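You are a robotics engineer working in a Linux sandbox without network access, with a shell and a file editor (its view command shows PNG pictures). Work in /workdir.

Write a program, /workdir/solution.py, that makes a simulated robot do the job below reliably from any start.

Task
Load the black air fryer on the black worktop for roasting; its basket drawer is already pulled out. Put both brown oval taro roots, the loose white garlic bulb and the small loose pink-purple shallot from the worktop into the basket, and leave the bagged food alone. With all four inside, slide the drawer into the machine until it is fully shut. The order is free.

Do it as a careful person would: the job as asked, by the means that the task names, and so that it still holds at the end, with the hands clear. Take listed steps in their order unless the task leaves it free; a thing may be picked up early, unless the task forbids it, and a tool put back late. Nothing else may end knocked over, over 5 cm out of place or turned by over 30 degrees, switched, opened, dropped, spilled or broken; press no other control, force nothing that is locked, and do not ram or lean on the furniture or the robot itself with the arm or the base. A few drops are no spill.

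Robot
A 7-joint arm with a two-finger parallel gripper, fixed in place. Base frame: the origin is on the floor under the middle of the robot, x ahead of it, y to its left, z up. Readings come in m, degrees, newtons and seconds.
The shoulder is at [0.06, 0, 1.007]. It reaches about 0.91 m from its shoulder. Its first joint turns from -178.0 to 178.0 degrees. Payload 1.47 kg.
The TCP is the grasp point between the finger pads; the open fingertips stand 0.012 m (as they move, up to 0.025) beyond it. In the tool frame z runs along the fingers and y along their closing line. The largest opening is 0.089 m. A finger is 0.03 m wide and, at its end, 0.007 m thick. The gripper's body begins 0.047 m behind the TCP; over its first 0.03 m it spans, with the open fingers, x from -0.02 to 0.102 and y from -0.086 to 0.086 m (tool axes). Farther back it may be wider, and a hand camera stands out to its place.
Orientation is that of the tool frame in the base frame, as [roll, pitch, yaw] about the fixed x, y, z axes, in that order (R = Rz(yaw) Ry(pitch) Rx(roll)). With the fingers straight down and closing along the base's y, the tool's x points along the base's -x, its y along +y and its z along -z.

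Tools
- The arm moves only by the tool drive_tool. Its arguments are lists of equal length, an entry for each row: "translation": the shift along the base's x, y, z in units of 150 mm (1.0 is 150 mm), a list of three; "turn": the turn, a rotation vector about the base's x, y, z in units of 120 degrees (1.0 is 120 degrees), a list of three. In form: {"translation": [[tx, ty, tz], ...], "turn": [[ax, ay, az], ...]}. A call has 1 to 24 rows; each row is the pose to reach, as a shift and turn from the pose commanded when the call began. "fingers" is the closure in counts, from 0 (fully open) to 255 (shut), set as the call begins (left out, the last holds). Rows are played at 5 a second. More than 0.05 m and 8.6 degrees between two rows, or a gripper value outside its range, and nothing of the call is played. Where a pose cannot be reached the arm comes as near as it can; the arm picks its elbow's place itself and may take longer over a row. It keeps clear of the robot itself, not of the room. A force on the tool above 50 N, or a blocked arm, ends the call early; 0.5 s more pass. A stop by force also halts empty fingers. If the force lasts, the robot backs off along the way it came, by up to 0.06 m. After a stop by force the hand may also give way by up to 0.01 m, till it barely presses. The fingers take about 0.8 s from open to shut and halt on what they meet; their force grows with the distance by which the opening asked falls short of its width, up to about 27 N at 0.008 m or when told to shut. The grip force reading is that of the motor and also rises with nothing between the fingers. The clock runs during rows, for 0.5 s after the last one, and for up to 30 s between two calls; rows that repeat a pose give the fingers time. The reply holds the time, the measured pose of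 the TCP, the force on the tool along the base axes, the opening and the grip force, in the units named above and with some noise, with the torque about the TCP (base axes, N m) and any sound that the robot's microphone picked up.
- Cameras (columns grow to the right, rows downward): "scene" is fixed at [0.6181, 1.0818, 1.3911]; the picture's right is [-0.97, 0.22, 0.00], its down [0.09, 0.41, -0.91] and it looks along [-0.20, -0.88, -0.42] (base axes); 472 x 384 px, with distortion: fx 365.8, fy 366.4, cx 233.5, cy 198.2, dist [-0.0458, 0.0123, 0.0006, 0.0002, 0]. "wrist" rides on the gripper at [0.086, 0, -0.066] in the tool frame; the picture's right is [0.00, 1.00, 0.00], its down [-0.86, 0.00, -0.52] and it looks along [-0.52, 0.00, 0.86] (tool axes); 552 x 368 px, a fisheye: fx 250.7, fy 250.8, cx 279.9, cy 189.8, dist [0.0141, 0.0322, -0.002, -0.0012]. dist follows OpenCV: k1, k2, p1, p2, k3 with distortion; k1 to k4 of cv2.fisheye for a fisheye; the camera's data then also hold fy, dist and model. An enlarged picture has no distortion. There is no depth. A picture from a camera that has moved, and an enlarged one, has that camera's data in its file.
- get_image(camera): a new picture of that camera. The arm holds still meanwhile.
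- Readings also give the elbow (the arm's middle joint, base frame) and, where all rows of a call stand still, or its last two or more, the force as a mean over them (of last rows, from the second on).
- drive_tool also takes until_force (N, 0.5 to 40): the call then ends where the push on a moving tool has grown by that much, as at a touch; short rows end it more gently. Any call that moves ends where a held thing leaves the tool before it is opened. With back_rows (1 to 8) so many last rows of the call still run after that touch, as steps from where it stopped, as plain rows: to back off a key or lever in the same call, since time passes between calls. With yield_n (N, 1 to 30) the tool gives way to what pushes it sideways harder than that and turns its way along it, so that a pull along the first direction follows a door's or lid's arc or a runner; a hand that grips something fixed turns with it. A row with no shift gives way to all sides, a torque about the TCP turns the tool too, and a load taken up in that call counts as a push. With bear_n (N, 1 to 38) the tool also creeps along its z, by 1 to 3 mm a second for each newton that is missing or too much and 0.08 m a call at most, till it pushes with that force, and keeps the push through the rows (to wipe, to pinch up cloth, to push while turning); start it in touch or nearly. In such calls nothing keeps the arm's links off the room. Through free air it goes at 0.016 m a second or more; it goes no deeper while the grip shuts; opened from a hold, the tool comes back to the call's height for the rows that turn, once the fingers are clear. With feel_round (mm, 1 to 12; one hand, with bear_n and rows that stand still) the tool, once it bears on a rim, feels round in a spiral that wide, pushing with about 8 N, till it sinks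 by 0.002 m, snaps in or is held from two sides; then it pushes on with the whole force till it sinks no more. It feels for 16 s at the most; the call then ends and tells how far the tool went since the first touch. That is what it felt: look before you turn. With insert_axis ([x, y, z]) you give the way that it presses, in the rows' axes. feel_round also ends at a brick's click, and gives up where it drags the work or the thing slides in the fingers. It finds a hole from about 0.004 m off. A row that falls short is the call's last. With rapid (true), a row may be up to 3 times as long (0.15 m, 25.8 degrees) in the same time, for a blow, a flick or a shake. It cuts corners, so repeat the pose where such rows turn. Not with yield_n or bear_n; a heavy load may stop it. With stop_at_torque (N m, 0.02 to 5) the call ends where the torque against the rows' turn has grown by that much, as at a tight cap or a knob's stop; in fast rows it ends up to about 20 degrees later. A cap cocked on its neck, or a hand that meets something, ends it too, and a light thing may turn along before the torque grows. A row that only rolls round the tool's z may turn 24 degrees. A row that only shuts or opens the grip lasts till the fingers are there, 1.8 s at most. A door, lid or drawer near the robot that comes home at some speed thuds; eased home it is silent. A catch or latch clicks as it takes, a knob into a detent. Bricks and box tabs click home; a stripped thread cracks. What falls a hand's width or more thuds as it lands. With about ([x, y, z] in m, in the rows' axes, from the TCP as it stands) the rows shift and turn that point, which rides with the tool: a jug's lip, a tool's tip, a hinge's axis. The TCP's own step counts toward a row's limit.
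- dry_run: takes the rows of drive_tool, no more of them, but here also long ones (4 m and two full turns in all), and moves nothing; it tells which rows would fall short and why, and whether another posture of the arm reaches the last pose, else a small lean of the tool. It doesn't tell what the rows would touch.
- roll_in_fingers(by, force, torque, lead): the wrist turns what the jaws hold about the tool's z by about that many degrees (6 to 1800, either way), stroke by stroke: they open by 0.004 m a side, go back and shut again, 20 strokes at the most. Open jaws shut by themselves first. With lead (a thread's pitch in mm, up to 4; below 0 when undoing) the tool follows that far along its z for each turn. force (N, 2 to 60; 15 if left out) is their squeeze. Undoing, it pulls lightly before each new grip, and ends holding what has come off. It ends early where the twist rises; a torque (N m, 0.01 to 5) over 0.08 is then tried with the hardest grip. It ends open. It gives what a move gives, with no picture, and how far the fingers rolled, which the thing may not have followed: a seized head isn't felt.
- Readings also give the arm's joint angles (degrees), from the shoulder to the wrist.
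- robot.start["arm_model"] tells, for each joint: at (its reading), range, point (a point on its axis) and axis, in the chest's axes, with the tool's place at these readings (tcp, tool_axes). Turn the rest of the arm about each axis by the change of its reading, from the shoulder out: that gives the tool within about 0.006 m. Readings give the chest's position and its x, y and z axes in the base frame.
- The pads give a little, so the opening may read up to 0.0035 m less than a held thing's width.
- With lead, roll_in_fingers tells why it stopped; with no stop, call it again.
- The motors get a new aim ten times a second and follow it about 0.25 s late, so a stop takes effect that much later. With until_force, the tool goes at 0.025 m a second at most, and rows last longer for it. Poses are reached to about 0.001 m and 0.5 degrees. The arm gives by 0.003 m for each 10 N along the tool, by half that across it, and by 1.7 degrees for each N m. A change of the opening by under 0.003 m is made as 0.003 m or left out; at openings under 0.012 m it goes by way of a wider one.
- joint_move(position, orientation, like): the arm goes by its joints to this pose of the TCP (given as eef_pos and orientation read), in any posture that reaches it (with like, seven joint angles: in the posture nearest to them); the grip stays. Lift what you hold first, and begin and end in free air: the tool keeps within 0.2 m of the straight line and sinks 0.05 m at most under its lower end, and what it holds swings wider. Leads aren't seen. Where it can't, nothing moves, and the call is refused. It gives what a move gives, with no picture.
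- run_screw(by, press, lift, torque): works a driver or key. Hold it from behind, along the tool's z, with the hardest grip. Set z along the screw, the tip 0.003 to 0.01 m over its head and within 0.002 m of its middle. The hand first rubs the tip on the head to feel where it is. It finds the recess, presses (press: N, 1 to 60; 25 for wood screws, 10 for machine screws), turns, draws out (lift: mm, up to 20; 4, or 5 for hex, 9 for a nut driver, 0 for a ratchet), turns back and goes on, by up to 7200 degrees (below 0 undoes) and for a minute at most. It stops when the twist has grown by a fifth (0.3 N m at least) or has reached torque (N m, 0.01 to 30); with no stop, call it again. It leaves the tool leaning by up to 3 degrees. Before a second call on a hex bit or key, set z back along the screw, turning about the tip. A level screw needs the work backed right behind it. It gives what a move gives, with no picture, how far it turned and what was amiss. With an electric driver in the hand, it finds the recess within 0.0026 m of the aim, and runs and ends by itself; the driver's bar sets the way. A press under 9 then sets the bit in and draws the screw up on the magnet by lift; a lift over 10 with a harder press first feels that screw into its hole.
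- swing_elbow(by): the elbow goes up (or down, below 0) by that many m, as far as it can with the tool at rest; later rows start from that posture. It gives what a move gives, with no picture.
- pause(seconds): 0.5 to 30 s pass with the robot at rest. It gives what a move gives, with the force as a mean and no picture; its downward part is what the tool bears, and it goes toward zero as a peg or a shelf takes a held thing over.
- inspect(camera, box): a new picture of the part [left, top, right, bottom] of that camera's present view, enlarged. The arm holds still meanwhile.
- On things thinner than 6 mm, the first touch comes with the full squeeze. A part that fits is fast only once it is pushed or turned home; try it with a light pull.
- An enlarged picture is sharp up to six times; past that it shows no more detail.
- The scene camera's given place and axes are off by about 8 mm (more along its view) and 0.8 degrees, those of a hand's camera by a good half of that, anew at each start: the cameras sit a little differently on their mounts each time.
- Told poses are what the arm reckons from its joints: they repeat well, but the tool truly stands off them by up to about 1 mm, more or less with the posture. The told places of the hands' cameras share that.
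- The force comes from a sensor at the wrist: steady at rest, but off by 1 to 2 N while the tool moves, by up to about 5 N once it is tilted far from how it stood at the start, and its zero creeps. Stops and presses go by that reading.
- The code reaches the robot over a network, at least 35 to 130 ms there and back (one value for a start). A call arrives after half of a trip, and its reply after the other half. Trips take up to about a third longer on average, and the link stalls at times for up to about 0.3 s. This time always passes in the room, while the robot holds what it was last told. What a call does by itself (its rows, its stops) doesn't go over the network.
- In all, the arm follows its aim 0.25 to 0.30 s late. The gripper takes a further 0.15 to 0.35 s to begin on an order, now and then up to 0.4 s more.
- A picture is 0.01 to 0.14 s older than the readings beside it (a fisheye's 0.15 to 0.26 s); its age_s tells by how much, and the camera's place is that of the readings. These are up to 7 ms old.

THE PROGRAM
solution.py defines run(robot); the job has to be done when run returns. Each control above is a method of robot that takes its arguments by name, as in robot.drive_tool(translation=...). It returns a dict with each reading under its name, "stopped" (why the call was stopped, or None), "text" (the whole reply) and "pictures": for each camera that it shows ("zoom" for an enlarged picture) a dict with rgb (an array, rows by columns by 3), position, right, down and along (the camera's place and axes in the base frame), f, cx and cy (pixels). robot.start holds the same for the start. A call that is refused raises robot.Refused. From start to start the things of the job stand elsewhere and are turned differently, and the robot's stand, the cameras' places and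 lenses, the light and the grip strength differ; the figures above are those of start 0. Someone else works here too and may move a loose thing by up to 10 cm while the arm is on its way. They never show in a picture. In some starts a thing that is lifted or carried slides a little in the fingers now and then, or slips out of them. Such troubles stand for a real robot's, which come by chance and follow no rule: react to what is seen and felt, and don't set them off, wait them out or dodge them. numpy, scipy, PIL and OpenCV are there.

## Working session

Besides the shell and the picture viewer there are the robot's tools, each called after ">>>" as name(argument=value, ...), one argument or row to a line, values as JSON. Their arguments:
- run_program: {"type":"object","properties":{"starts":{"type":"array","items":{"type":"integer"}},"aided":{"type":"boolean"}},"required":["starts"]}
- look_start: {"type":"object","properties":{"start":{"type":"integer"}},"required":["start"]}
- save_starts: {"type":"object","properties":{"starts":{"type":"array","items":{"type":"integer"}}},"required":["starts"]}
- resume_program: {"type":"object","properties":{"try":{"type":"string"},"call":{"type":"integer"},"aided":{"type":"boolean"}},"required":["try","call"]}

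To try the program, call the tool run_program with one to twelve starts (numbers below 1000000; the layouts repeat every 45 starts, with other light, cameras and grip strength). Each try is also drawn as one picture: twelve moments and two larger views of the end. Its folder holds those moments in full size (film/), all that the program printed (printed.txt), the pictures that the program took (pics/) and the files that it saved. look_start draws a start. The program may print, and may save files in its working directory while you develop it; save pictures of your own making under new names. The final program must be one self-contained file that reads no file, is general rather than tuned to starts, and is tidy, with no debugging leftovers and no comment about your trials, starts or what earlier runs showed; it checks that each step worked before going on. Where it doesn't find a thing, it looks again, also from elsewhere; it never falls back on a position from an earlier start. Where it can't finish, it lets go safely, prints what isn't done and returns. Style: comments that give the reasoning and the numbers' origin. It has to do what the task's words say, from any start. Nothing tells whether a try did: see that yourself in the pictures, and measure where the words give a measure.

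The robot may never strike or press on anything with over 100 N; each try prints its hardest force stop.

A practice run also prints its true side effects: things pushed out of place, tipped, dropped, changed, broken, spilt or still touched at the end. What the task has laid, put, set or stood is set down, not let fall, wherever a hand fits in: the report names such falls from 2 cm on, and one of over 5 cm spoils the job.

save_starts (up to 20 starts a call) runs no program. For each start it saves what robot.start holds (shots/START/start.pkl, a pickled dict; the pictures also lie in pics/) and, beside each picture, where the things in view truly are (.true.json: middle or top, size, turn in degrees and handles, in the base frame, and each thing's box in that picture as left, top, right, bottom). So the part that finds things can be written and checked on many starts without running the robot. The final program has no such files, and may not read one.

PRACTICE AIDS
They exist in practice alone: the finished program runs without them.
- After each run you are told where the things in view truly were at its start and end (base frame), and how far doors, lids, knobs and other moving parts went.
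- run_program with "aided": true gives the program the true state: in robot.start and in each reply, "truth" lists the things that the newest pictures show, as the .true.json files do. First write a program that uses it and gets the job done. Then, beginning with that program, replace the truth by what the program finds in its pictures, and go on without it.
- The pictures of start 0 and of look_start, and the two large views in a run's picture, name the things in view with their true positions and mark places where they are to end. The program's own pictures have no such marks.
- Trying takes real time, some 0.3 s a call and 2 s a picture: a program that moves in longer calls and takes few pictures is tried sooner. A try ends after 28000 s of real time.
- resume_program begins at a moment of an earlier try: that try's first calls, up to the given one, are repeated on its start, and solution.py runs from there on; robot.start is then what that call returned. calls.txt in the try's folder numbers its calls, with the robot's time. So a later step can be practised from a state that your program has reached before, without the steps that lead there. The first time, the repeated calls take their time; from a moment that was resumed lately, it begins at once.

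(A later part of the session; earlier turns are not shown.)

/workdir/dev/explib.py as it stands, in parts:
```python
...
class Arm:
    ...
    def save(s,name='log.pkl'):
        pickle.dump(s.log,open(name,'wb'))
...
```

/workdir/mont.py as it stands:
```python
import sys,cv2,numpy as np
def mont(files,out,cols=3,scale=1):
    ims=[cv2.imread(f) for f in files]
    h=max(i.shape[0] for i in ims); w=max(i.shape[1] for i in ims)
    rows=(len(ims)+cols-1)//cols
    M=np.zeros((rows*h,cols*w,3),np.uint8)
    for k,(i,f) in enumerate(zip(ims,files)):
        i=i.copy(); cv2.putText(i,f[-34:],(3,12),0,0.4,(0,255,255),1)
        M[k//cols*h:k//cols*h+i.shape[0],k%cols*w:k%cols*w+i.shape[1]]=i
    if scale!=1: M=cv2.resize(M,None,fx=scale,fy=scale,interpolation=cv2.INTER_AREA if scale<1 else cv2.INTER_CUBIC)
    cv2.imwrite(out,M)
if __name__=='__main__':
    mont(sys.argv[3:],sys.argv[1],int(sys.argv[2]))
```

>>> run_program(
  starts=[3],
  aided=true,
)

```text
start 3: the program ran to its end; ended at 49 s after 50 calls; force stops 0; side effects: none; picture: runs/005_start3/film.png
truly, at the start (base frame, m): taro root middle [0.52, 0.33, 0.841], turned -90.0 degrees; air fryer basket top [0.54, 0.09, 0.848], turned -90.0 degrees; taro root middle [0.539, 0.427, 0.841], turned 155.0 degrees; garlic bulb middle [0.591, 0.334, 0.837], turned 136.0 degrees; shallot middle [0.547, 0.232, 0.833], turned -144.0 degrees; air fryer drawer middle [0.458, 0.09, 0.911], slid to 0.2 (shut 0.0, open 0.2); air fryer timer dial middle [0.587, 0.038, 1.103], turned to 0.0 degrees (shut 0.0, open 240.0); air fryer heat dial middle [0.587, 0.142, 1.103], turned to 0.0 degrees (shut 0.0, open 230.0); market bag middle [0.544, 0.217, 1.665], turned -90.0 degrees
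truly, at the end (base frame, m): taro root middle [0.52, 0.33, 0.841], turned -90.0 degrees; air fryer basket top [0.54, 0.09, 0.848], turned -90.0 degrees; taro root middle [0.539, 0.427, 0.841], turned 155.0 degrees; garlic bulb middle [0.591, 0.334, 0.837], turned 136.0 degrees; shallot middle [0.547, 0.232, 0.833], turned -144.0 degrees; air fryer drawer middle [0.458, 0.09, 0.911], slid to 0.2 (shut 0.0, open 0.2); market bag middle [0.543, 0.218, 1.665], turned -87.0 degrees; air fryer heat dial middle [0.587, 0.142, 1.103], turned to 0.0 degrees (shut 0.0, open 230.0)
truly, parts that move: air fryer drawer slides from 0 (shut) to 200 (open) mm: 200 at the start, 200 to 200 on the way, 200 at the end; air fryer timer dial turns from 0 (shut) to 240 (open) degrees: 0 at the start, 0 to 0 on the way, 0 at the end; air fryer heat dial turns from 0 (shut) to 230 (open) degrees: 0 at the start, 0 to 0 on the way, 0 at the end; rice cooker lever slides from 0 (shut) to 16 (open) mm: -0 at the start, -0 to -0 on the way, -0 at the end
e []
go [0.35 0.4  1.25] -> [0.3494, 0.4004, 1.2503] [-180.0, 0.0, -180.0] [78.8, 30.6, -61.9, 34.3, 33.3, 125.2, -138.6] [-0.2, 0.0, -0.1] 0.0884 None []
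go [0.5  0.45 1.2 ] -> [0.3569, 0.4021, 1.2481] [179.8, -1.1, 179.9] [66.1, 34.9, -53.3, 21.6, 37.7, 130.2, -135.5] [0.0, 0.0, 0.0] 0.0884 None []
go [0.55 0.35 1.2 ] -> [0.3664, 0.3987, 1.2435] [179.7, -1.7, -180.0] [63.1, 30.9, -33.9, 27.0, 22.1, 125.9, -133.9] [-0.3, -0.2, -0.2] 0.0884 None []
go [0.55 0.55 1.2 ] -> [0.3677, 0.3997, 1.2422] [179.9, -1.7, 180.0] [61.3, 32.5, -32.8, 24.0, 22.7, 127.1, -133.4] [-0.1, 0.0, -0.1] 0.0884 None []
go [0.45 0.6  1.1 ] -> [0.3713, 0.4087, 1.234] [179.8, -1.6, 180.0] [59.7, 35.3, -32.6, 20.3, 24.5, 127.5, -132.7] [0.0, -0.4, -0.3] 0.0884 None []
go [0.45 0.45 1.  ] -> [0.4504, 0.4496, 1.0001] [-179.9, 14.7, -180.0] [87.7, 20.7, -41.3, 93.8, 2.6, 60.8, -131.6] [-0.1, -0.2, -0.1] 0.0884 None []
go [0.45 0.33 1.1 ] -> [0.4501, 0.3299, 1.1006] [-179.9, 0.3, -179.8] [78.2, 9.0, -42.2, 86.7, 5.8, 86.4, -144.2] [0.0, -0.3, 0.0] 0.0884 None []
go [0.42 0.3  1.25] -> [0.4201, 0.2997, 1.2499] [179.8, 0.2, -179.8] [72.2, 15.7, -46.5, 52.7, 12.6, 115.5, -147.8] [-0.1, -0.3, 0.0] 0.0884 None []
go [0.45 0.09 1.25] -> [0.4497, 0.0899, 1.2497] [-179.9, -10.3, 180.0] [54.7, 11.8, -55.6, 56.9, 11.7, 126.2, -175.0] [-0.3, 0.0, -0.3] 0.0884 None []
go [0.52 0.09 1.25] -> [0.4588, 0.0949, 1.2544] [-179.8, -11.3, 179.9] [40.8, 16.4, -43.8, 48.0, 13.9, 130.6, -174.7] [0.1, -0.2, -0.5] 0.0884 stopped in row 2: the arm was blocked (hand on something outside); the commanded pose is now the measured one []
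go [0.45 0.09 1.12] -> [0.4502, 0.0903, 1.1187] [179.9, 0.3, -179.8] [54.4, -18.2, -33.7, 107.0, -10.0, 87.9, -157.9] [0.0, -0.2, -0.3] 0.0884 None []
go [0.36 0.09 1.15] -> [0.3602, 0.0896, 1.1504] [179.8, 10.1, 179.8] [50.8, -40.7, -18.5, 121.3, -17.7, 89.3, -145.3] [0.1, 0.1, -0.1] 0.0884 None []
go [0.33 0.09 1.12] -> [0.3299, 0.0902, 1.1201] [180.0, 24.8, 179.9] [47.5, -58.1, -10.2, 141.1, -25.1, 77.8, -138.0] [0.3, 0.0, 0.0] 0.0884 None []
go [ 0.4  -0.05  1.15] -> [0.4001, -0.0505, 1.1499] [-180.0, 0.0, -179.8] [52.7, -35.2, -39.3, 108.5, -21.7, 99.3, -165.1] [0.0, -0.1, -0.2] 0.0884 None []
go [0.35 0.2  1.15] -> [0.35, 0.2004, 1.1497] [-179.9, 0.1, 179.8] [59.2, -23.5, -17.9, 108.4, -7.2, 94.0, -137.7] [0.1, 0.0, 0.2] 0.0884 None []
go [0.25 0.3  1.3 ] -> [0.2496, 0.3, 1.2993] [179.9, -0.1, -179.7] [64.0, -5.3, -5.6, 64.3, -0.4, 121.0, -122.1] [0.0, -0.2, -0.2] 0.0884 None []
```

```bash
cd /workdir; ls runs/005_start3 runs/005_start3/pics | head -80; head -c 4500 runs/005_start3/printed.txt; cat runs/005_start3/calls.txt | cut -c1-200 | head -30
```

```text
runs/005_start3:
calls.txt
film
film.png
log.pkl
pics
printed.txt
solution.py

runs/005_start3/pics:
000_scene.json
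000_scene.png
000_wrist.json
000_wrist.png
004_zoom.json
004_zoom.png
006_zoom.json
006_zoom.png
010_zoom.json
010_zoom.png
011_wrist.json
011_wrist.png
014_zoom.json
014_zoom.png
015_wrist.json
015_wrist.png
019_zoom.json
019_zoom.png
020_wrist.json
020_wrist.png
024_wrist.json
024_wrist.png
026_wrist.json
026_wrist.png
028_wrist.json
028_wrist.png
030_wrist.json
030_wrist.png
033_wrist.json
033_wrist.png
035_wrist.json
035_wrist.png
037_wrist.json
037_wrist.png
040_wrist.json
040_wrist.png
042_wrist.json
042_wrist.png
044_wrist.json
044_wrist.png
047_wrist.json
047_wrist.png
049_wrist.json
049_wrist.png
051_wrist.json
051_wrist.png
054_wrist.json
054_wrist.png
056_wrist.json
056_wrist.png
058_zoom.json
058_zoom.png
go [0.3  0.5  1.25] -> [0.3015, 0.4242, 1.2611] [-179.9, 0.1, 179.9] [65.8, 29.4, -17.1, 23.3, 10.4, 127.9, -122.7] [-0.2, -0.5, 0.2] 0.0888 None []
t: 2.9
eef_pos: [0.3015, 0.4242, 1.2611]
orientation: [-179.9, 0.1, 179.9]
force: [-0.2, -0.5, 0.2]
wrist_torque: [0.06, -0.03, 0.0]
finger_gap: 0.0888
finger_force: 0.0
joint angles: [65.8, 29.4, -17.1, 23.3, 10.4, 127.9, -122.7]
elbow: [0.1511, 0.165, 1.237]
out of reach, approached as far as the arm can: row 10 (row 10: the arm is stretched; short by 0.039 m and 0.0 degrees)
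joints allow a turn about the tool's z of: [300.0, -50.0]
chest position: [0.0002, -0.0, 1.007]
chest axes: [[1.0, 0.0, 0.0], [0.0, 1.0, 0.0001], [0.0, -0.0001, 1.0]]
dict_keys(['stopped', 'text', 't', 'eef_pos', 'orientation', 'force', 'wrist_torque', 'finger_gap', 'finger_force', 'joint angles', 'elbow', 'out of reach, approached as far as the arm can', "joints allow a turn about the tool's z of", 'chest position', 'chest axes', 'truth', 'pictures'])
go [0.3  0.5  1.12] -> [0.2993, 0.4996, 1.1201] [152.2, 0.1, 168.4] [71.2, -5.6, -8.8, 108.1, 8.4, 50.9, -110.0] [0.2, -0.3, 0.1] 0.0888 None []
2.54 times; it has an f, cx and cy of its own dict_keys(['stopped', 'text', '2.54 times; it has an f, cx and cy of its own', 'truth', 'pictures']) {'position': array([0.4686, 1.2988, 1.5509]), 'right': array([-0.9999,  0.0122,  0.    ]), 'down': array([ 0.0051,  0.4164, -0.9092]), 'along': array([-0.0111, -0.9091, -0.4165]), 'f': 1265.9, 'cx': 2.1, 'cy': 263.5, 'age_s': 0.076, 'rgb': (383, 472, 3)}
go [0.3  0.5  1.12] -> [0.3005, 0.5004, 1.1196] [-180.0, 28.0, -101.9] [148.1, -26.9, -71.7, 107.1, -27.9, 54.9, -175.4] [0.0, -0.1, -0.1] 0.0888 None []
go [0.3  0.5  1.12] -> [0.3003, 0.5005, 1.1199] [-180.0, 28.0, -101.9] [148.0, -26.8, -71.6, 107.1, -27.8, 54.8, -175.4] [0.2, 0.1, 0.0] 0.0541 None []
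go [0.3  0.5  1.12] -> [0.2995, 0.4997, 1.1205] [-179.9, 27.5, -101.9] [148.2, -26.6, -71.7, 106.7, -27.6, 55.6, -175.5] [0.0, -0.1, -0.3] 0.0541 None []
go [0.3  0.5  1.12] -> [0.3001, 0.5001, 1.1196] [179.5, 27.9, -102.1] [148.2, -27.1, -71.8, 107.0, -27.5, 55.0, -175.5] [0.1, 0.1, 0.0] 0.03 None []
go [0.3  0.5  1.12] -> [0.3001, 0.5, 1.1204] [180.0, 28.0, -101.9] [147.9, -26.9, -71.4, 107.1, -27.8, 55.0, -175.4] [0.1, 0.0, -0.1] 0.03 None []
go [0.3  0.5  1.12] -> [0.3002, 0.4993, 1.1199] [-179.9, 27.5, -101.8] [148.2, -26.6, -71.7, 106.7, -27.6, 55.5, -175.6] [-0.1, 0.2, -0.3] 0.0 None []
go [0.3  0.5  1.12] -> [0.3001, 0.5005, 1.1197] [-180.0, 28.0, -102.4] [147.8, -26.5, -71.5, 107.1, -27.7, 54.8, -174.9] [0.0, -0.2, -0.2] 0.0 None []
go [0.3  0.5  1.12] -> [0.3002, 0.5, 1.1198] [152.3, 0.2, 168.4] [130.0, -12.7, -62.1, 107.9, -7.2, 51.0, -99.4] [0.1, -0.2, -0.1] 0.0884 None []
go [0.35 0.4  1.25] -> [0.3494, 0.4004, 1.2503] [-180.0, 0.0, -180.0] [78.8, 30.6, -61.9, 34.3, 33.3, 125.2, -138.6] [-0.2, 0.0, -0.1] 0.0884 None []
go [0.5  0.45 1.2 ] -> [0.3569, 0.4021, 1.2481] [179.8, -1.1, 179.9] [66.1, 34.9, -53.3, 21.6, 37.7, 130.2, -135.5] [0.0, 0.0, 0.0] 0.0884 None []
go [0.55 0.35 1.2 ] -> [0.3664, 0.3987, 1.2435] [179.7, -1.7, -180.0] [63.1, 30.9, -33.9, 27.0, 22.1, 125.9, -133.9] [-0.3, -0.2, -0.2] 0.0884 None []
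go [0.55 0.55 1.2 ] -> [0.3677, 0.3997, 1.2422] [179.9, -1.7, 180.0] [61.3, 32.5, -32.8, 24.0, 22.7, 127.1, -133.4] [-0.1, 0.0, -0.1] 0.0884 None []
go [0.45 0.6  1.1 ] -> [0.3713, 0.4087, 1.234] [179.8, -1.6, 180.0] [59.7, 35.3, -32.6, 20.3, 24.5, 127.5, -132.7] [0.0, -0.4, -0.3] 0.0884 None []
go [0.45 0.45 1.  ] -> [0.4504, 0.4496, 1.0001] [-179.9, 14.7, -180.0] [87.7, 20.7, -41.3, 93.8, 2.6, 60.8, -131.6] [-0.1, -0.2, -0.1] 0.0884 None []
go [0.45 0.33 1.1 ] -> [0.4501, 0.3299, 1.1006] [-179.9, 0.3, -179.8] [78.2, 9.0, -42.2, 86.7, 5.8, 86.4, -144.2] [0.0, -0.3, 0.0] 0.0884 None []
go [0.42 0.3  1.25] -> [0.4201, 0.2997, 1.2499] [179.8, 0.2, -179.8] [72.2, 15.7, -46.5, 52.7, 12.6, 115.5, -147.8] [-0.1, -0.3, 0.0] 0.0884 None []
go [0.45 0.09 1.25] -> [0.4497, 0.0899, 1.2497] [-179.9, -10.3, 180.0] [54.7, 11.8, -55.6, 56.9, 11.7, 126.2, -175.0] [-0.3, 0.0, -0.3] 0.0884 None []
go [0.52 0.09 1.25] -> [0.4588, 0.0949, 1.2544] [-179.8, -11.3, 179.9] [40.8, 16.4, -43.8, 48.0, 13.9, 130.6, -174.7] [0.1, -0.2, -0.5] 0.0884 stopped in row 2: the arm was blocked (hand on something outside); the commanded pose is now the measured one []
go [0.45 0.09 1.12] -> [0.4502, 0.0903, 1.1187] [179.9, 0.3, -179.8] [54.4, -18.2, -33.7, 107.0, -10.0, 87.9, -157.9] [0.0, -0.2, -0.3] 0.0884 None []
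go [0.36 0.09 1 2.9 s drive_tool
2 5.0 s drive_tool
3 5.2 s inspect
4 8.7 s drive_tool
5 8.8 s inspect
6 10.4 s drive_tool
7 11.5 s drive_tool
8 11.7 s inspect
9 11.8 s get_image
10 12.9 s drive_tool
11 14.0 s drive_tool
12 14.2 s inspect
13 14.3 s get_image
14 15.9 s drive_tool
15 17.0 s drive_tool
16 17.2 s inspect
17 17.4 s get_image
18 20.6 s drive_tool
19 22.6 s drive_tool
20 22.7 s get_image
21 23.9 s drive_tool
22 24.0 s get_image
23 25.3 s drive_tool
24 25.4 s get_image
25 26.4 s drive_tool
26 26.6 s get_image
27 27.6 s drive_tool
28 27.8 s get_image
29 30.2 s drive_tool
30 30.4 s get_image
```

View /workdir/runs/005_start3/film.png

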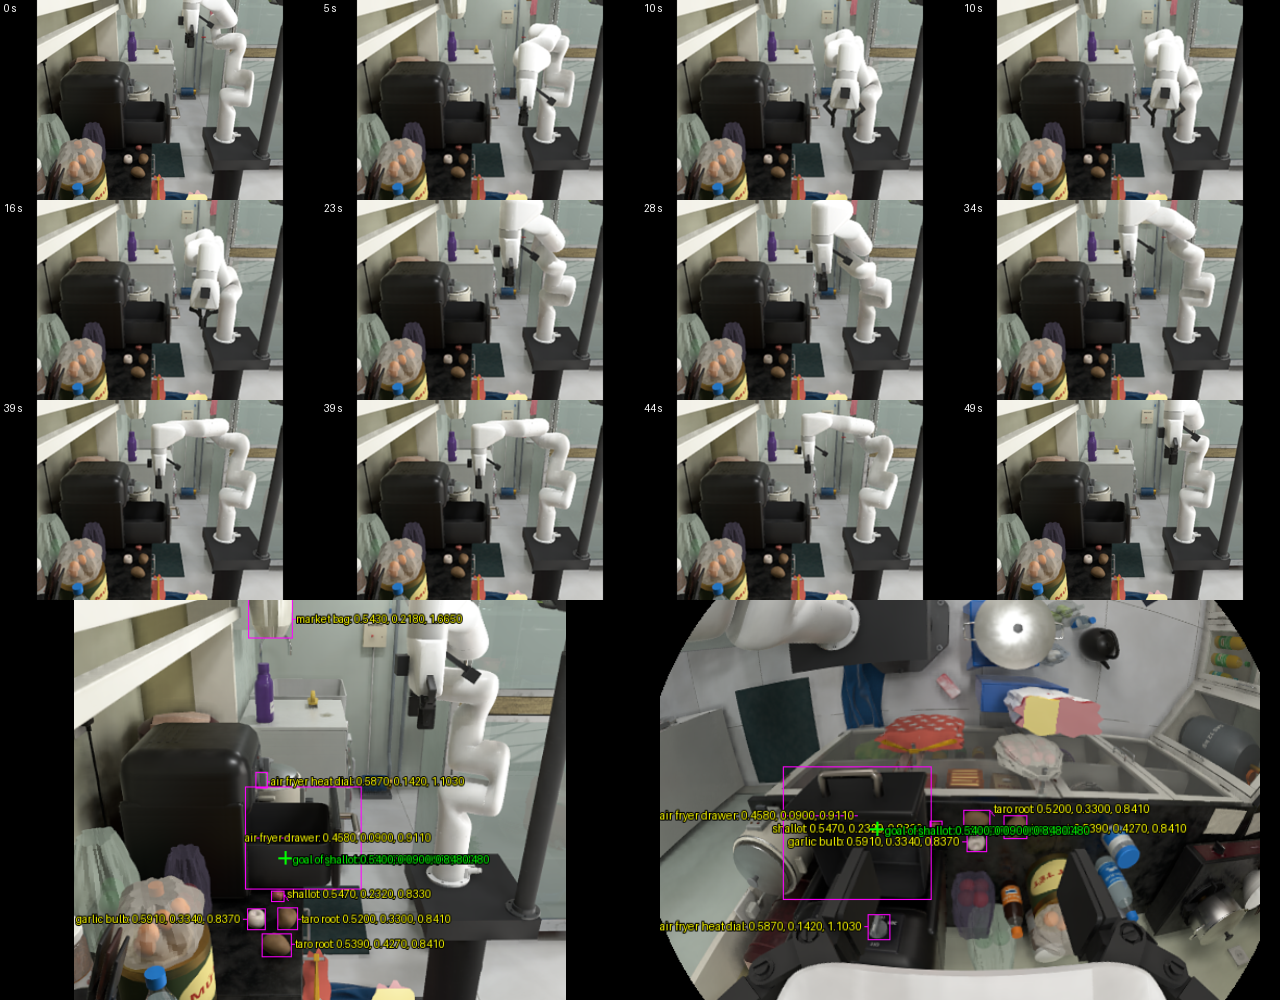

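```bash
cd /workdir; cat > dev/viz.py <<'E'
import numpy as np, cv2, pickle
from scipy.spatial.transform import Rotation as Rot
def project(cam,P):
    d=np.asarray(P,float)-cam['position']
    x,y,z=d@cam['right'],d@cam['down'],d@cam['along']
    m=cam.get('model'); fy=cam.get('fy',cam['f'])
    if m=='fisheye':
        r=np.hypot(x,y)+1e-12; t=np.arctan2(r,z); k=cam['dist']; t2=t*t
        s=t*(1+t2*(k[0]+t2*(k[1]+t2*(k[2]+t2*k[3]))))/r; u,v=x*s,y*s
    else:
        u,v=x/z,y/z
        if m=='radial':
            k1,k2,p1,p2,k3=cam['dist']; r2=u*u+v*v; g=1+r2*(k1+r2*(k2+r2*k3))
            u,v=u*g+2*p1*u*v+p2*(r2+2*u*u),v*g+p1*(r2+2*v*v)+2*p2*u*v
    return np.stack([cam['cx']+cam['f']*u,cam['cy']+fy*v],-1)
def plane_view(cam,o,ex,ey,xr,yr,res,gamma=1,grid=0.02,lab=2):
    xs=np.arange(xr[0],xr[1],res); ys=np.arange(yr[0],yr[1],res)
    X,Y=np.meshgrid(xs,ys); P=np.array(o)+X[...,None]*np.array(ex)+Y[...,None]*np.array(ey)
    uv=project(cam,P).astype(np.float32)
    im=cv2.remap(cam['rgb'],uv[...,0],uv[...,1],cv2.INTER_CUBIC)[...,::-1]
    im=(255*(im/255.)**gamma).astype(np.uint8).copy()
    if grid:
        ov=im.copy()
        for k in range(int(np.ceil(xr[0]/grid)),int(xr[1]/grid)+1):
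            c=int(round((k*grid-xr[0])/res)); cv2.line(ov,(c,0),(c,im.shape[0]),(0,0,255) if k==0 else (0,200,0),1)
        for k in range(int(np.ceil(yr[0]/grid)),int(yr[1]/grid)+1):
            c=int(round((k*grid-yr[0])/res)); cv2.line(ov,(0,c),(im.shape[1],c),(0,0,255) if k==0 else (0,200,0),1)
        im=cv2.addWeighted(im,.65,ov,.35,0)
        for k in range(int(np.ceil(xr[0]/grid)),int(xr[1]/grid)+1):
            if k%lab==0: cv2.putText(im,'%d'%round(k*grid*1000),(int((k*grid-xr[0])/res)-10,10),0,.35,(0,255,255),1)
        for k in range(int(np.ceil(yr[0]/grid)),int(yr[1]/grid)+1):
            if k%lab==0: cv2.putText(im,'%d'%round(k*grid*1000),(0,int((k*grid-yr[0])/res)+3),0,.35,(0,255,255),1)
    return im
def rot(r): return Rot.from_euler('xyz',r['orientation'],degrees=True).as_matrix()
E
python3 - <<'E'
import sys; sys.path.insert(0,'dev')
from viz import *
L=pickle.load(open('runs/005_start3/log.pkl','rb'))
ims=[]
for tag,r,last in L:
    if 'zoom' in r['pictures'] and tag!='fryer':
        cam=r['pictures']['zoom']; R=rot(last); p=np.array(last['eef_pos'])
        ex=R[:,0] if tag=='side' else R[:,1]
        if tag=='front 170': continue
        ims.append(plane_view(cam,p,ex,R[:,2],(-.12,.13),(-.30,.04),.0006,0.8))
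cv2.imwrite('v/a.png',np.hstack(ims))
E
```

```text
(no output)
```

View /workdir/v/a.png

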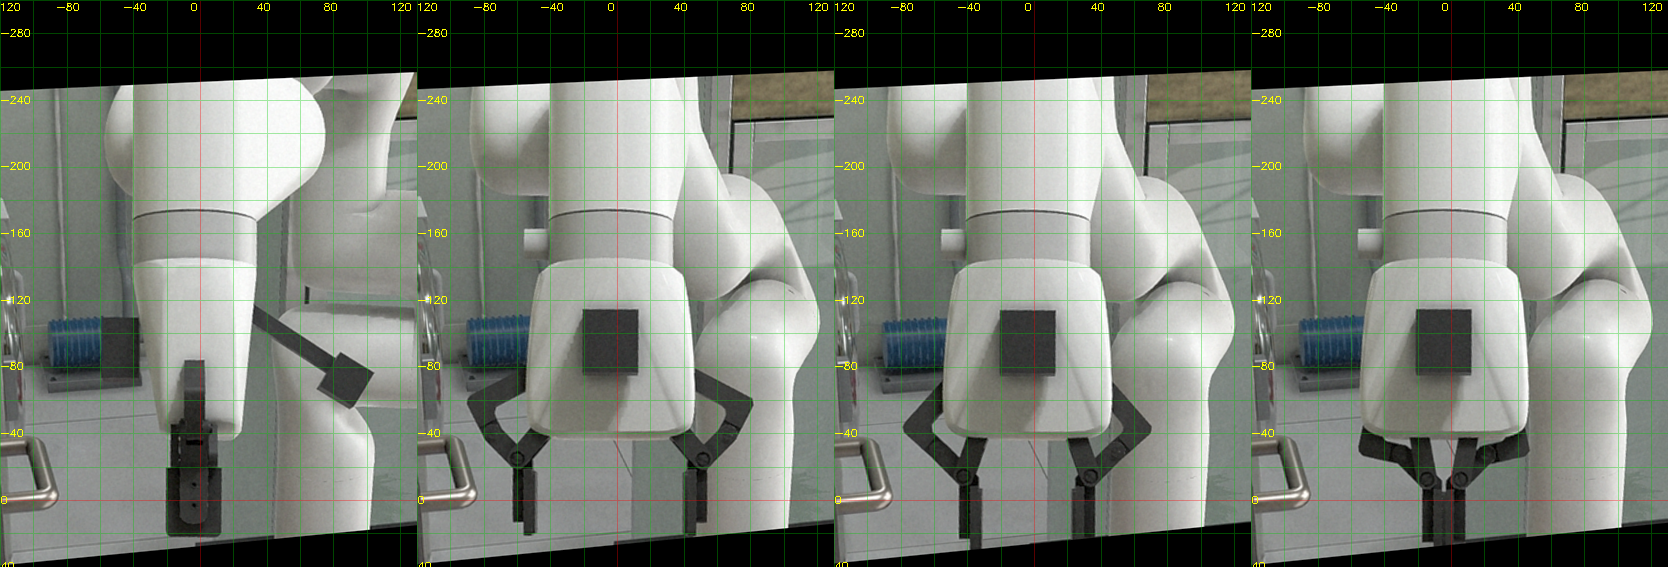

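```bash
cd /workdir; P=runs/005_start3/pics; python3 mont.py v/a.png 3 $P/0{35,37,40,47,49,51,54,56}_wrist.png $P/058_zoom.png; python3 - <<'E'
import cv2,numpy as np
i=cv2.imread('v/a.png'); cv2.imwrite('v/a.png',(255*(i/255.)**.7).astype(np.uint8))
E
```

```text
(no output)
```

View /workdir/v/a.png

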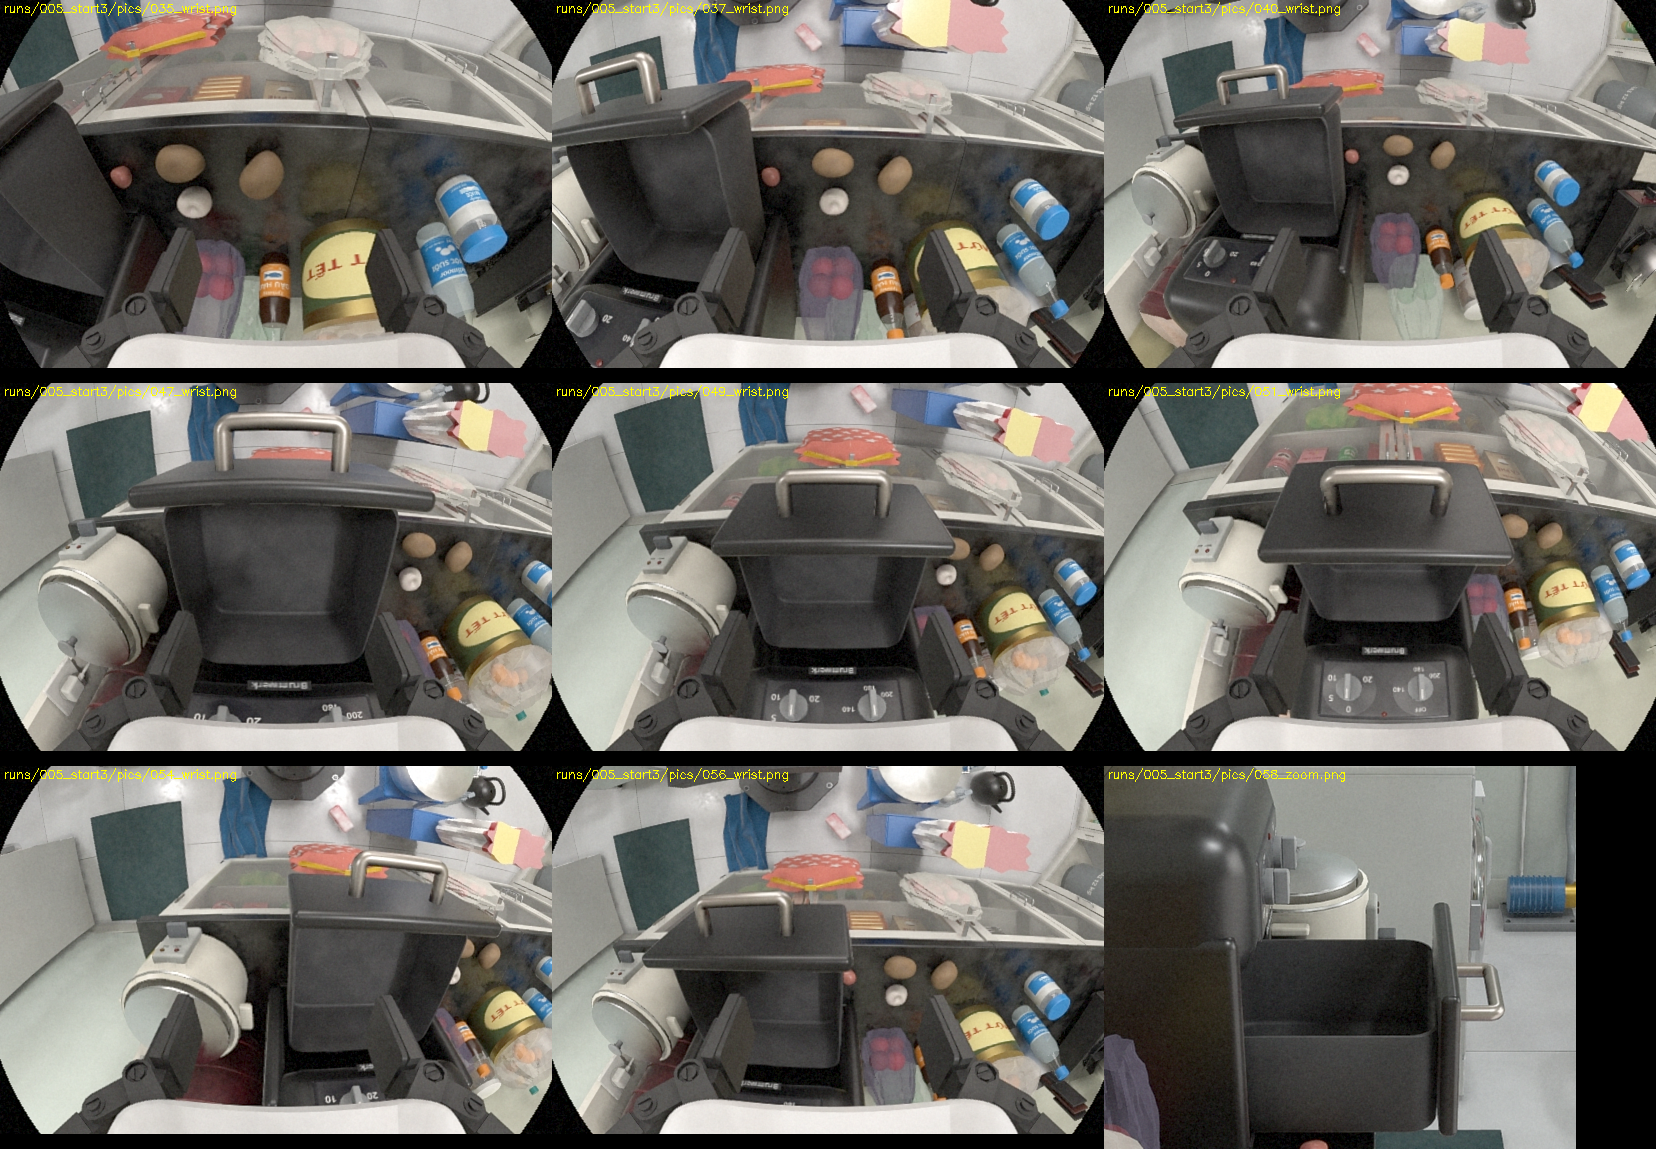

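```bash
cd /workdir; cat >> dev/viz.py <<'E'
def corr(cam,x):
    c=dict(cam); M=np.c_[cam['right'],cam['down'],cam['along']]
    c['position']=cam['position']+M@x[:3]; M=M@Rot.from_rotvec(x[3:6]).as_matrix()
    c['right'],c['down'],c['along']=M.T
    return c
def poly(im,cam,P,col,s=1,closed=True,n=12):
    P=np.array(P,float)
    if closed: P=np.vstack([P,P[:1]])
    Q=np.vstack([np.linspace(a,b,n) for a,b in zip(P[:-1],P[1:])])
    uv=(project(cam,Q)+.5)*s-.5
    cv2.polylines(im,[np.round(uv*16).astype(np.int32)],False,col,1,cv2.LINE_AA,4)
def box(im,cam,lo,hi,col,s=1,T=lambda p:p):
    (a,b,c),(d,e,f)=lo,hi
    for z in (c,f): poly(im,cam,T(np.array([[a,b,z],[d,b,z],[d,e,z],[a,e,z]])),col,s)
    for x,y in ((a,b),(d,b),(d,e),(a,e)): poly(im,cam,T(np.array([[x,y,c],[x,y,f]])),col,s,False)
def cyl(im,cam,c,r,zs,col,s=1,T=lambda p:p):
    t=np.linspace(0,2*np.pi,32)
    for z in zs: poly(im,cam,T(np.c_[c[0]+r*np.cos(t),c[1]+r*np.sin(t),z+0*t]),col,s,n=2)
def big(cam,s,g=.7):
    im=cv2.resize(cam['rgb'][...,::-1],None,fx=s,fy=s,interpolation=cv2.INTER_CUBIC)
    return (255*(im/255.)**g).astype(np.uint8).copy()
E
cat > dev/cal3.py <<'E'
import sys; sys.path.insert(0,'dev')
from viz import *
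from scipy.optimize import least_squares
L=pickle.load(open('runs/005_start3/log.pkl','rb'))
V=[r['pictures']['wrist'] for t,r,l in L if t=='v']
pts=np.array([[0.52,0.33,0.841],[0.539,0.427,0.841],[0.591,0.334,0.837],[0.547,0.232,0.833]])
obs=[]
for i,c in enumerate(V):
    g=cv2.GaussianBlur(c['rgb'][...,0].astype(np.float32),(0,0),.7)
    for j,P in enumerate(pts):
        u=project(c,P); x,y=np.round(u).astype(int)
        if not(20<x<530 and 20<y<340): continue
        v=g[y-1:y+2,x-1:x+2].mean()
        if v<70: continue
        n,lab,st,ce=cv2.connectedComponentsWithStats((g>(v*.35+30*.65)).astype(np.uint8))
        k=lab[y,x]
        d=np.linalg.norm(P-c['position']); ar=np.pi*([.026,.026,.021,.0145][j]*c['f']/d)**2
        if k and .75<st[k,4]/ar<1.3: obs.append((i,P,ce[k]))
def res(x): return np.concatenate([project(corr(V[i],x),P)-u for i,P,u in obs]+[x[:3]/.005*.3,x[3:]/.008*.3])
s=least_squares(res,np.zeros(6),loss='soft_l1',f_scale=.5); print(len(obs),s.x[:3]*1000,np.degrees(s.x[3:]),np.abs(res(s.x)).mean(),np.abs(res(0*s.x)).mean())
np.save('dev/cal3.npy',s.x)
E
python3 dev/cal3.py
cat > dev/ov.py <<'E'
import sys; sys.path.insert(0,'dev')
from viz import *
L=pickle.load(open('runs/005_start3/log.pkl','rb'))
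x=np.load('dev/cal3.npy')
V=[corr(r['pictures']['wrist'],x) for t,r,l in L if t=='v']
Z=L[-1][1]['pictures']['zoom']
O=np.array([.548,.09,0])
ims=[]
c=V[10]
ims.append(plane_view(c,O+[0,0,.955],[0,1,0],[1,0,0],(-.16,.16),(-.23,-.11),.0004,.7,.01))
ims.append(plane_view(V[13],O+[0,0,.955],[0,1,0],[1,0,0],(-.16,.16),(-.23,-.11),.0004,.7,.01))
ims.append(plane_view(V[14],O+[0,0,.955],[0,1,0],[1,0,0],(-.16,.16),(-.23,-.11),.0004,.7,.01))
a=np.vstack(ims)
b=plane_view(Z,O+[0,.115,0],[-1,0,0],[0,0,-1],(-.10,.24),(-1.16,-.80),.0004,.7,.01)
cv2.imwrite('v/a.png',np.hstack([a,b[:a.shape[0]]]))
E
python3 dev/ov.py
```

```text
43 [ -1.88787009   4.68935691 -10.39725962] [-0.12907063  0.154098   -0.34401483] 0.39948656972764135 1.9606710910761678
```

View /workdir/v/a.png

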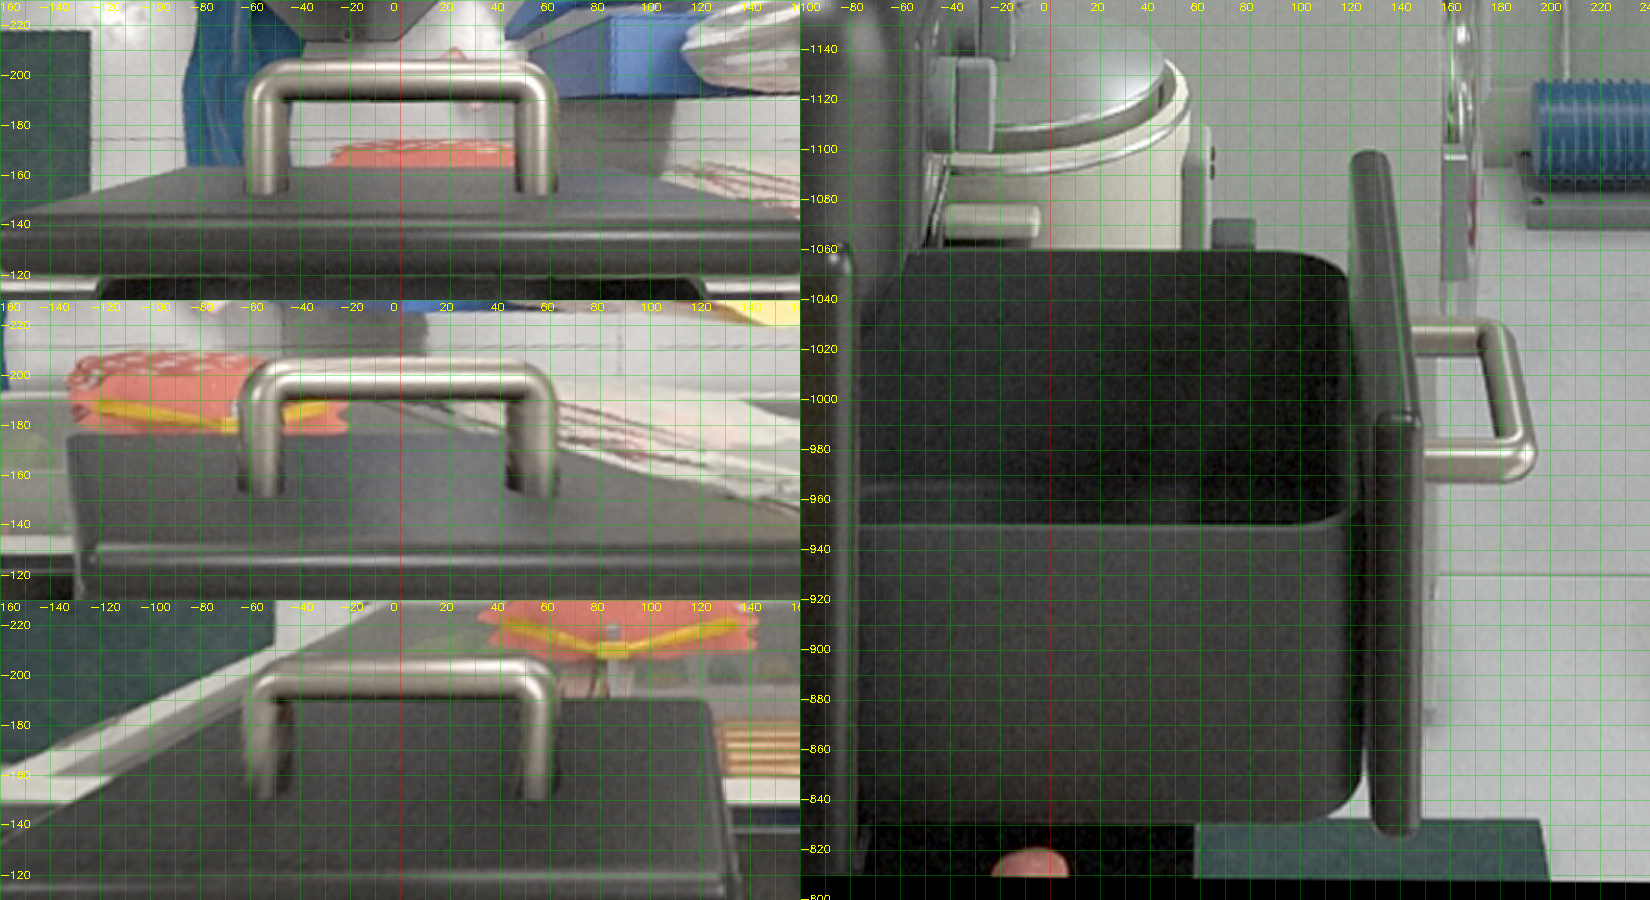

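```bash
cd /workdir; cat > dev/ov.py <<'E'
import sys; sys.path.insert(0,'dev')
from viz import *
L=pickle.load(open('runs/005_start3/log.pkl','rb'))
x=np.load('dev/cal3.npy')
V=[corr(r['pictures']['wrist'],x) for t,r,l in L if t=='v']
O=np.array([.548,.09,0]); T=lambda p:p+O
ims=[]
for i in (7,10,13,14):
    c=V[i]; s=2; im=big(c,s,.6)
    box(im,c,(-.153,-.135,.835),(-.135,.135,1.005),(0,255,0),s,T)
    box(im,c,(-.133,-.118,.838),(.11,.118,.958),(255,255,0),s,T)
    box(im,c,(.058,-.15,1.03),(.35,.15,1.2),(0,0,255),s,T)
    box(im,c,(.07,-.162,.82),(.35,.162,1.07),(255,0,255),s,T)
    poly(im,c,T(np.array([[-.075,-.45,.82],[-.075,.8,.82]])),(0,255,255),s,False,40)
    ims.append(im[:,130:-130])
cv2.imwrite('v/a.png',np.vstack([np.hstack(ims[:2]),np.hstack(ims[2:])]))
E
python3 dev/ov.py
```

```text
(no output)
```

View /workdir/v/a.png

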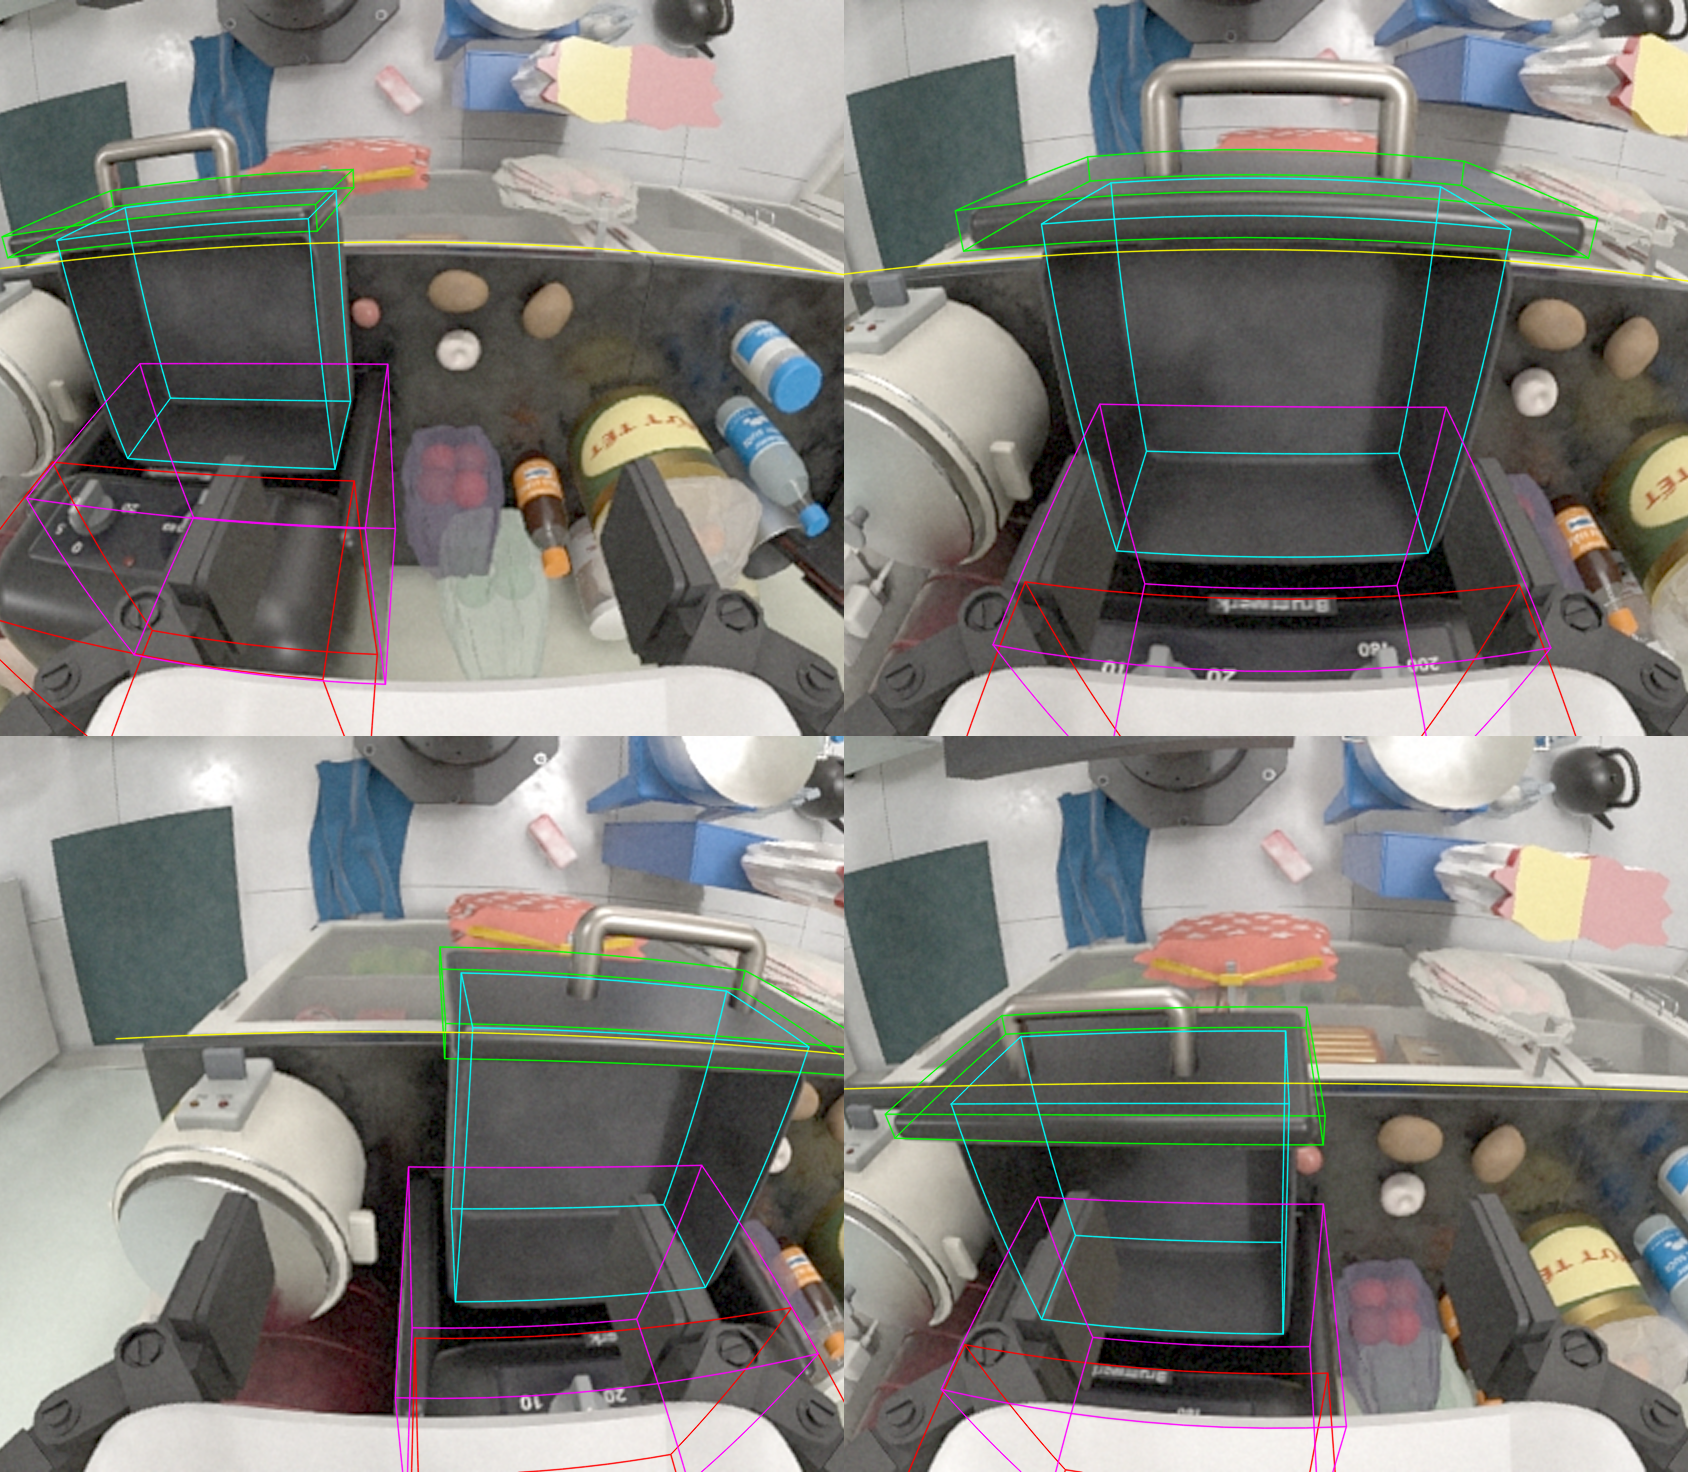

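```bash
cd /workdir; cat > dev/ov.py <<'E'
import sys; sys.path.insert(0,'dev')
from viz import *
L=pickle.load(open('runs/005_start3/log.pkl','rb'))
x=np.load('dev/cal3.npy')
V=[corr(r['pictures']['wrist'],x) for t,r,l in L if t=='v']
O=np.array([.548,.09,0]); T=lambda p:p+O
ims=[]
for i in (5,6):
    ims.append(plane_view(V[i],O+[0,0,.82],[0,1,0],[1,0,0],(.1,.8),(-.1,.4),.0008,.7,.02))
cv2.imwrite('v/a.png',np.hstack(ims))
E
python3 dev/ov.py
```

```text
(no output)
```

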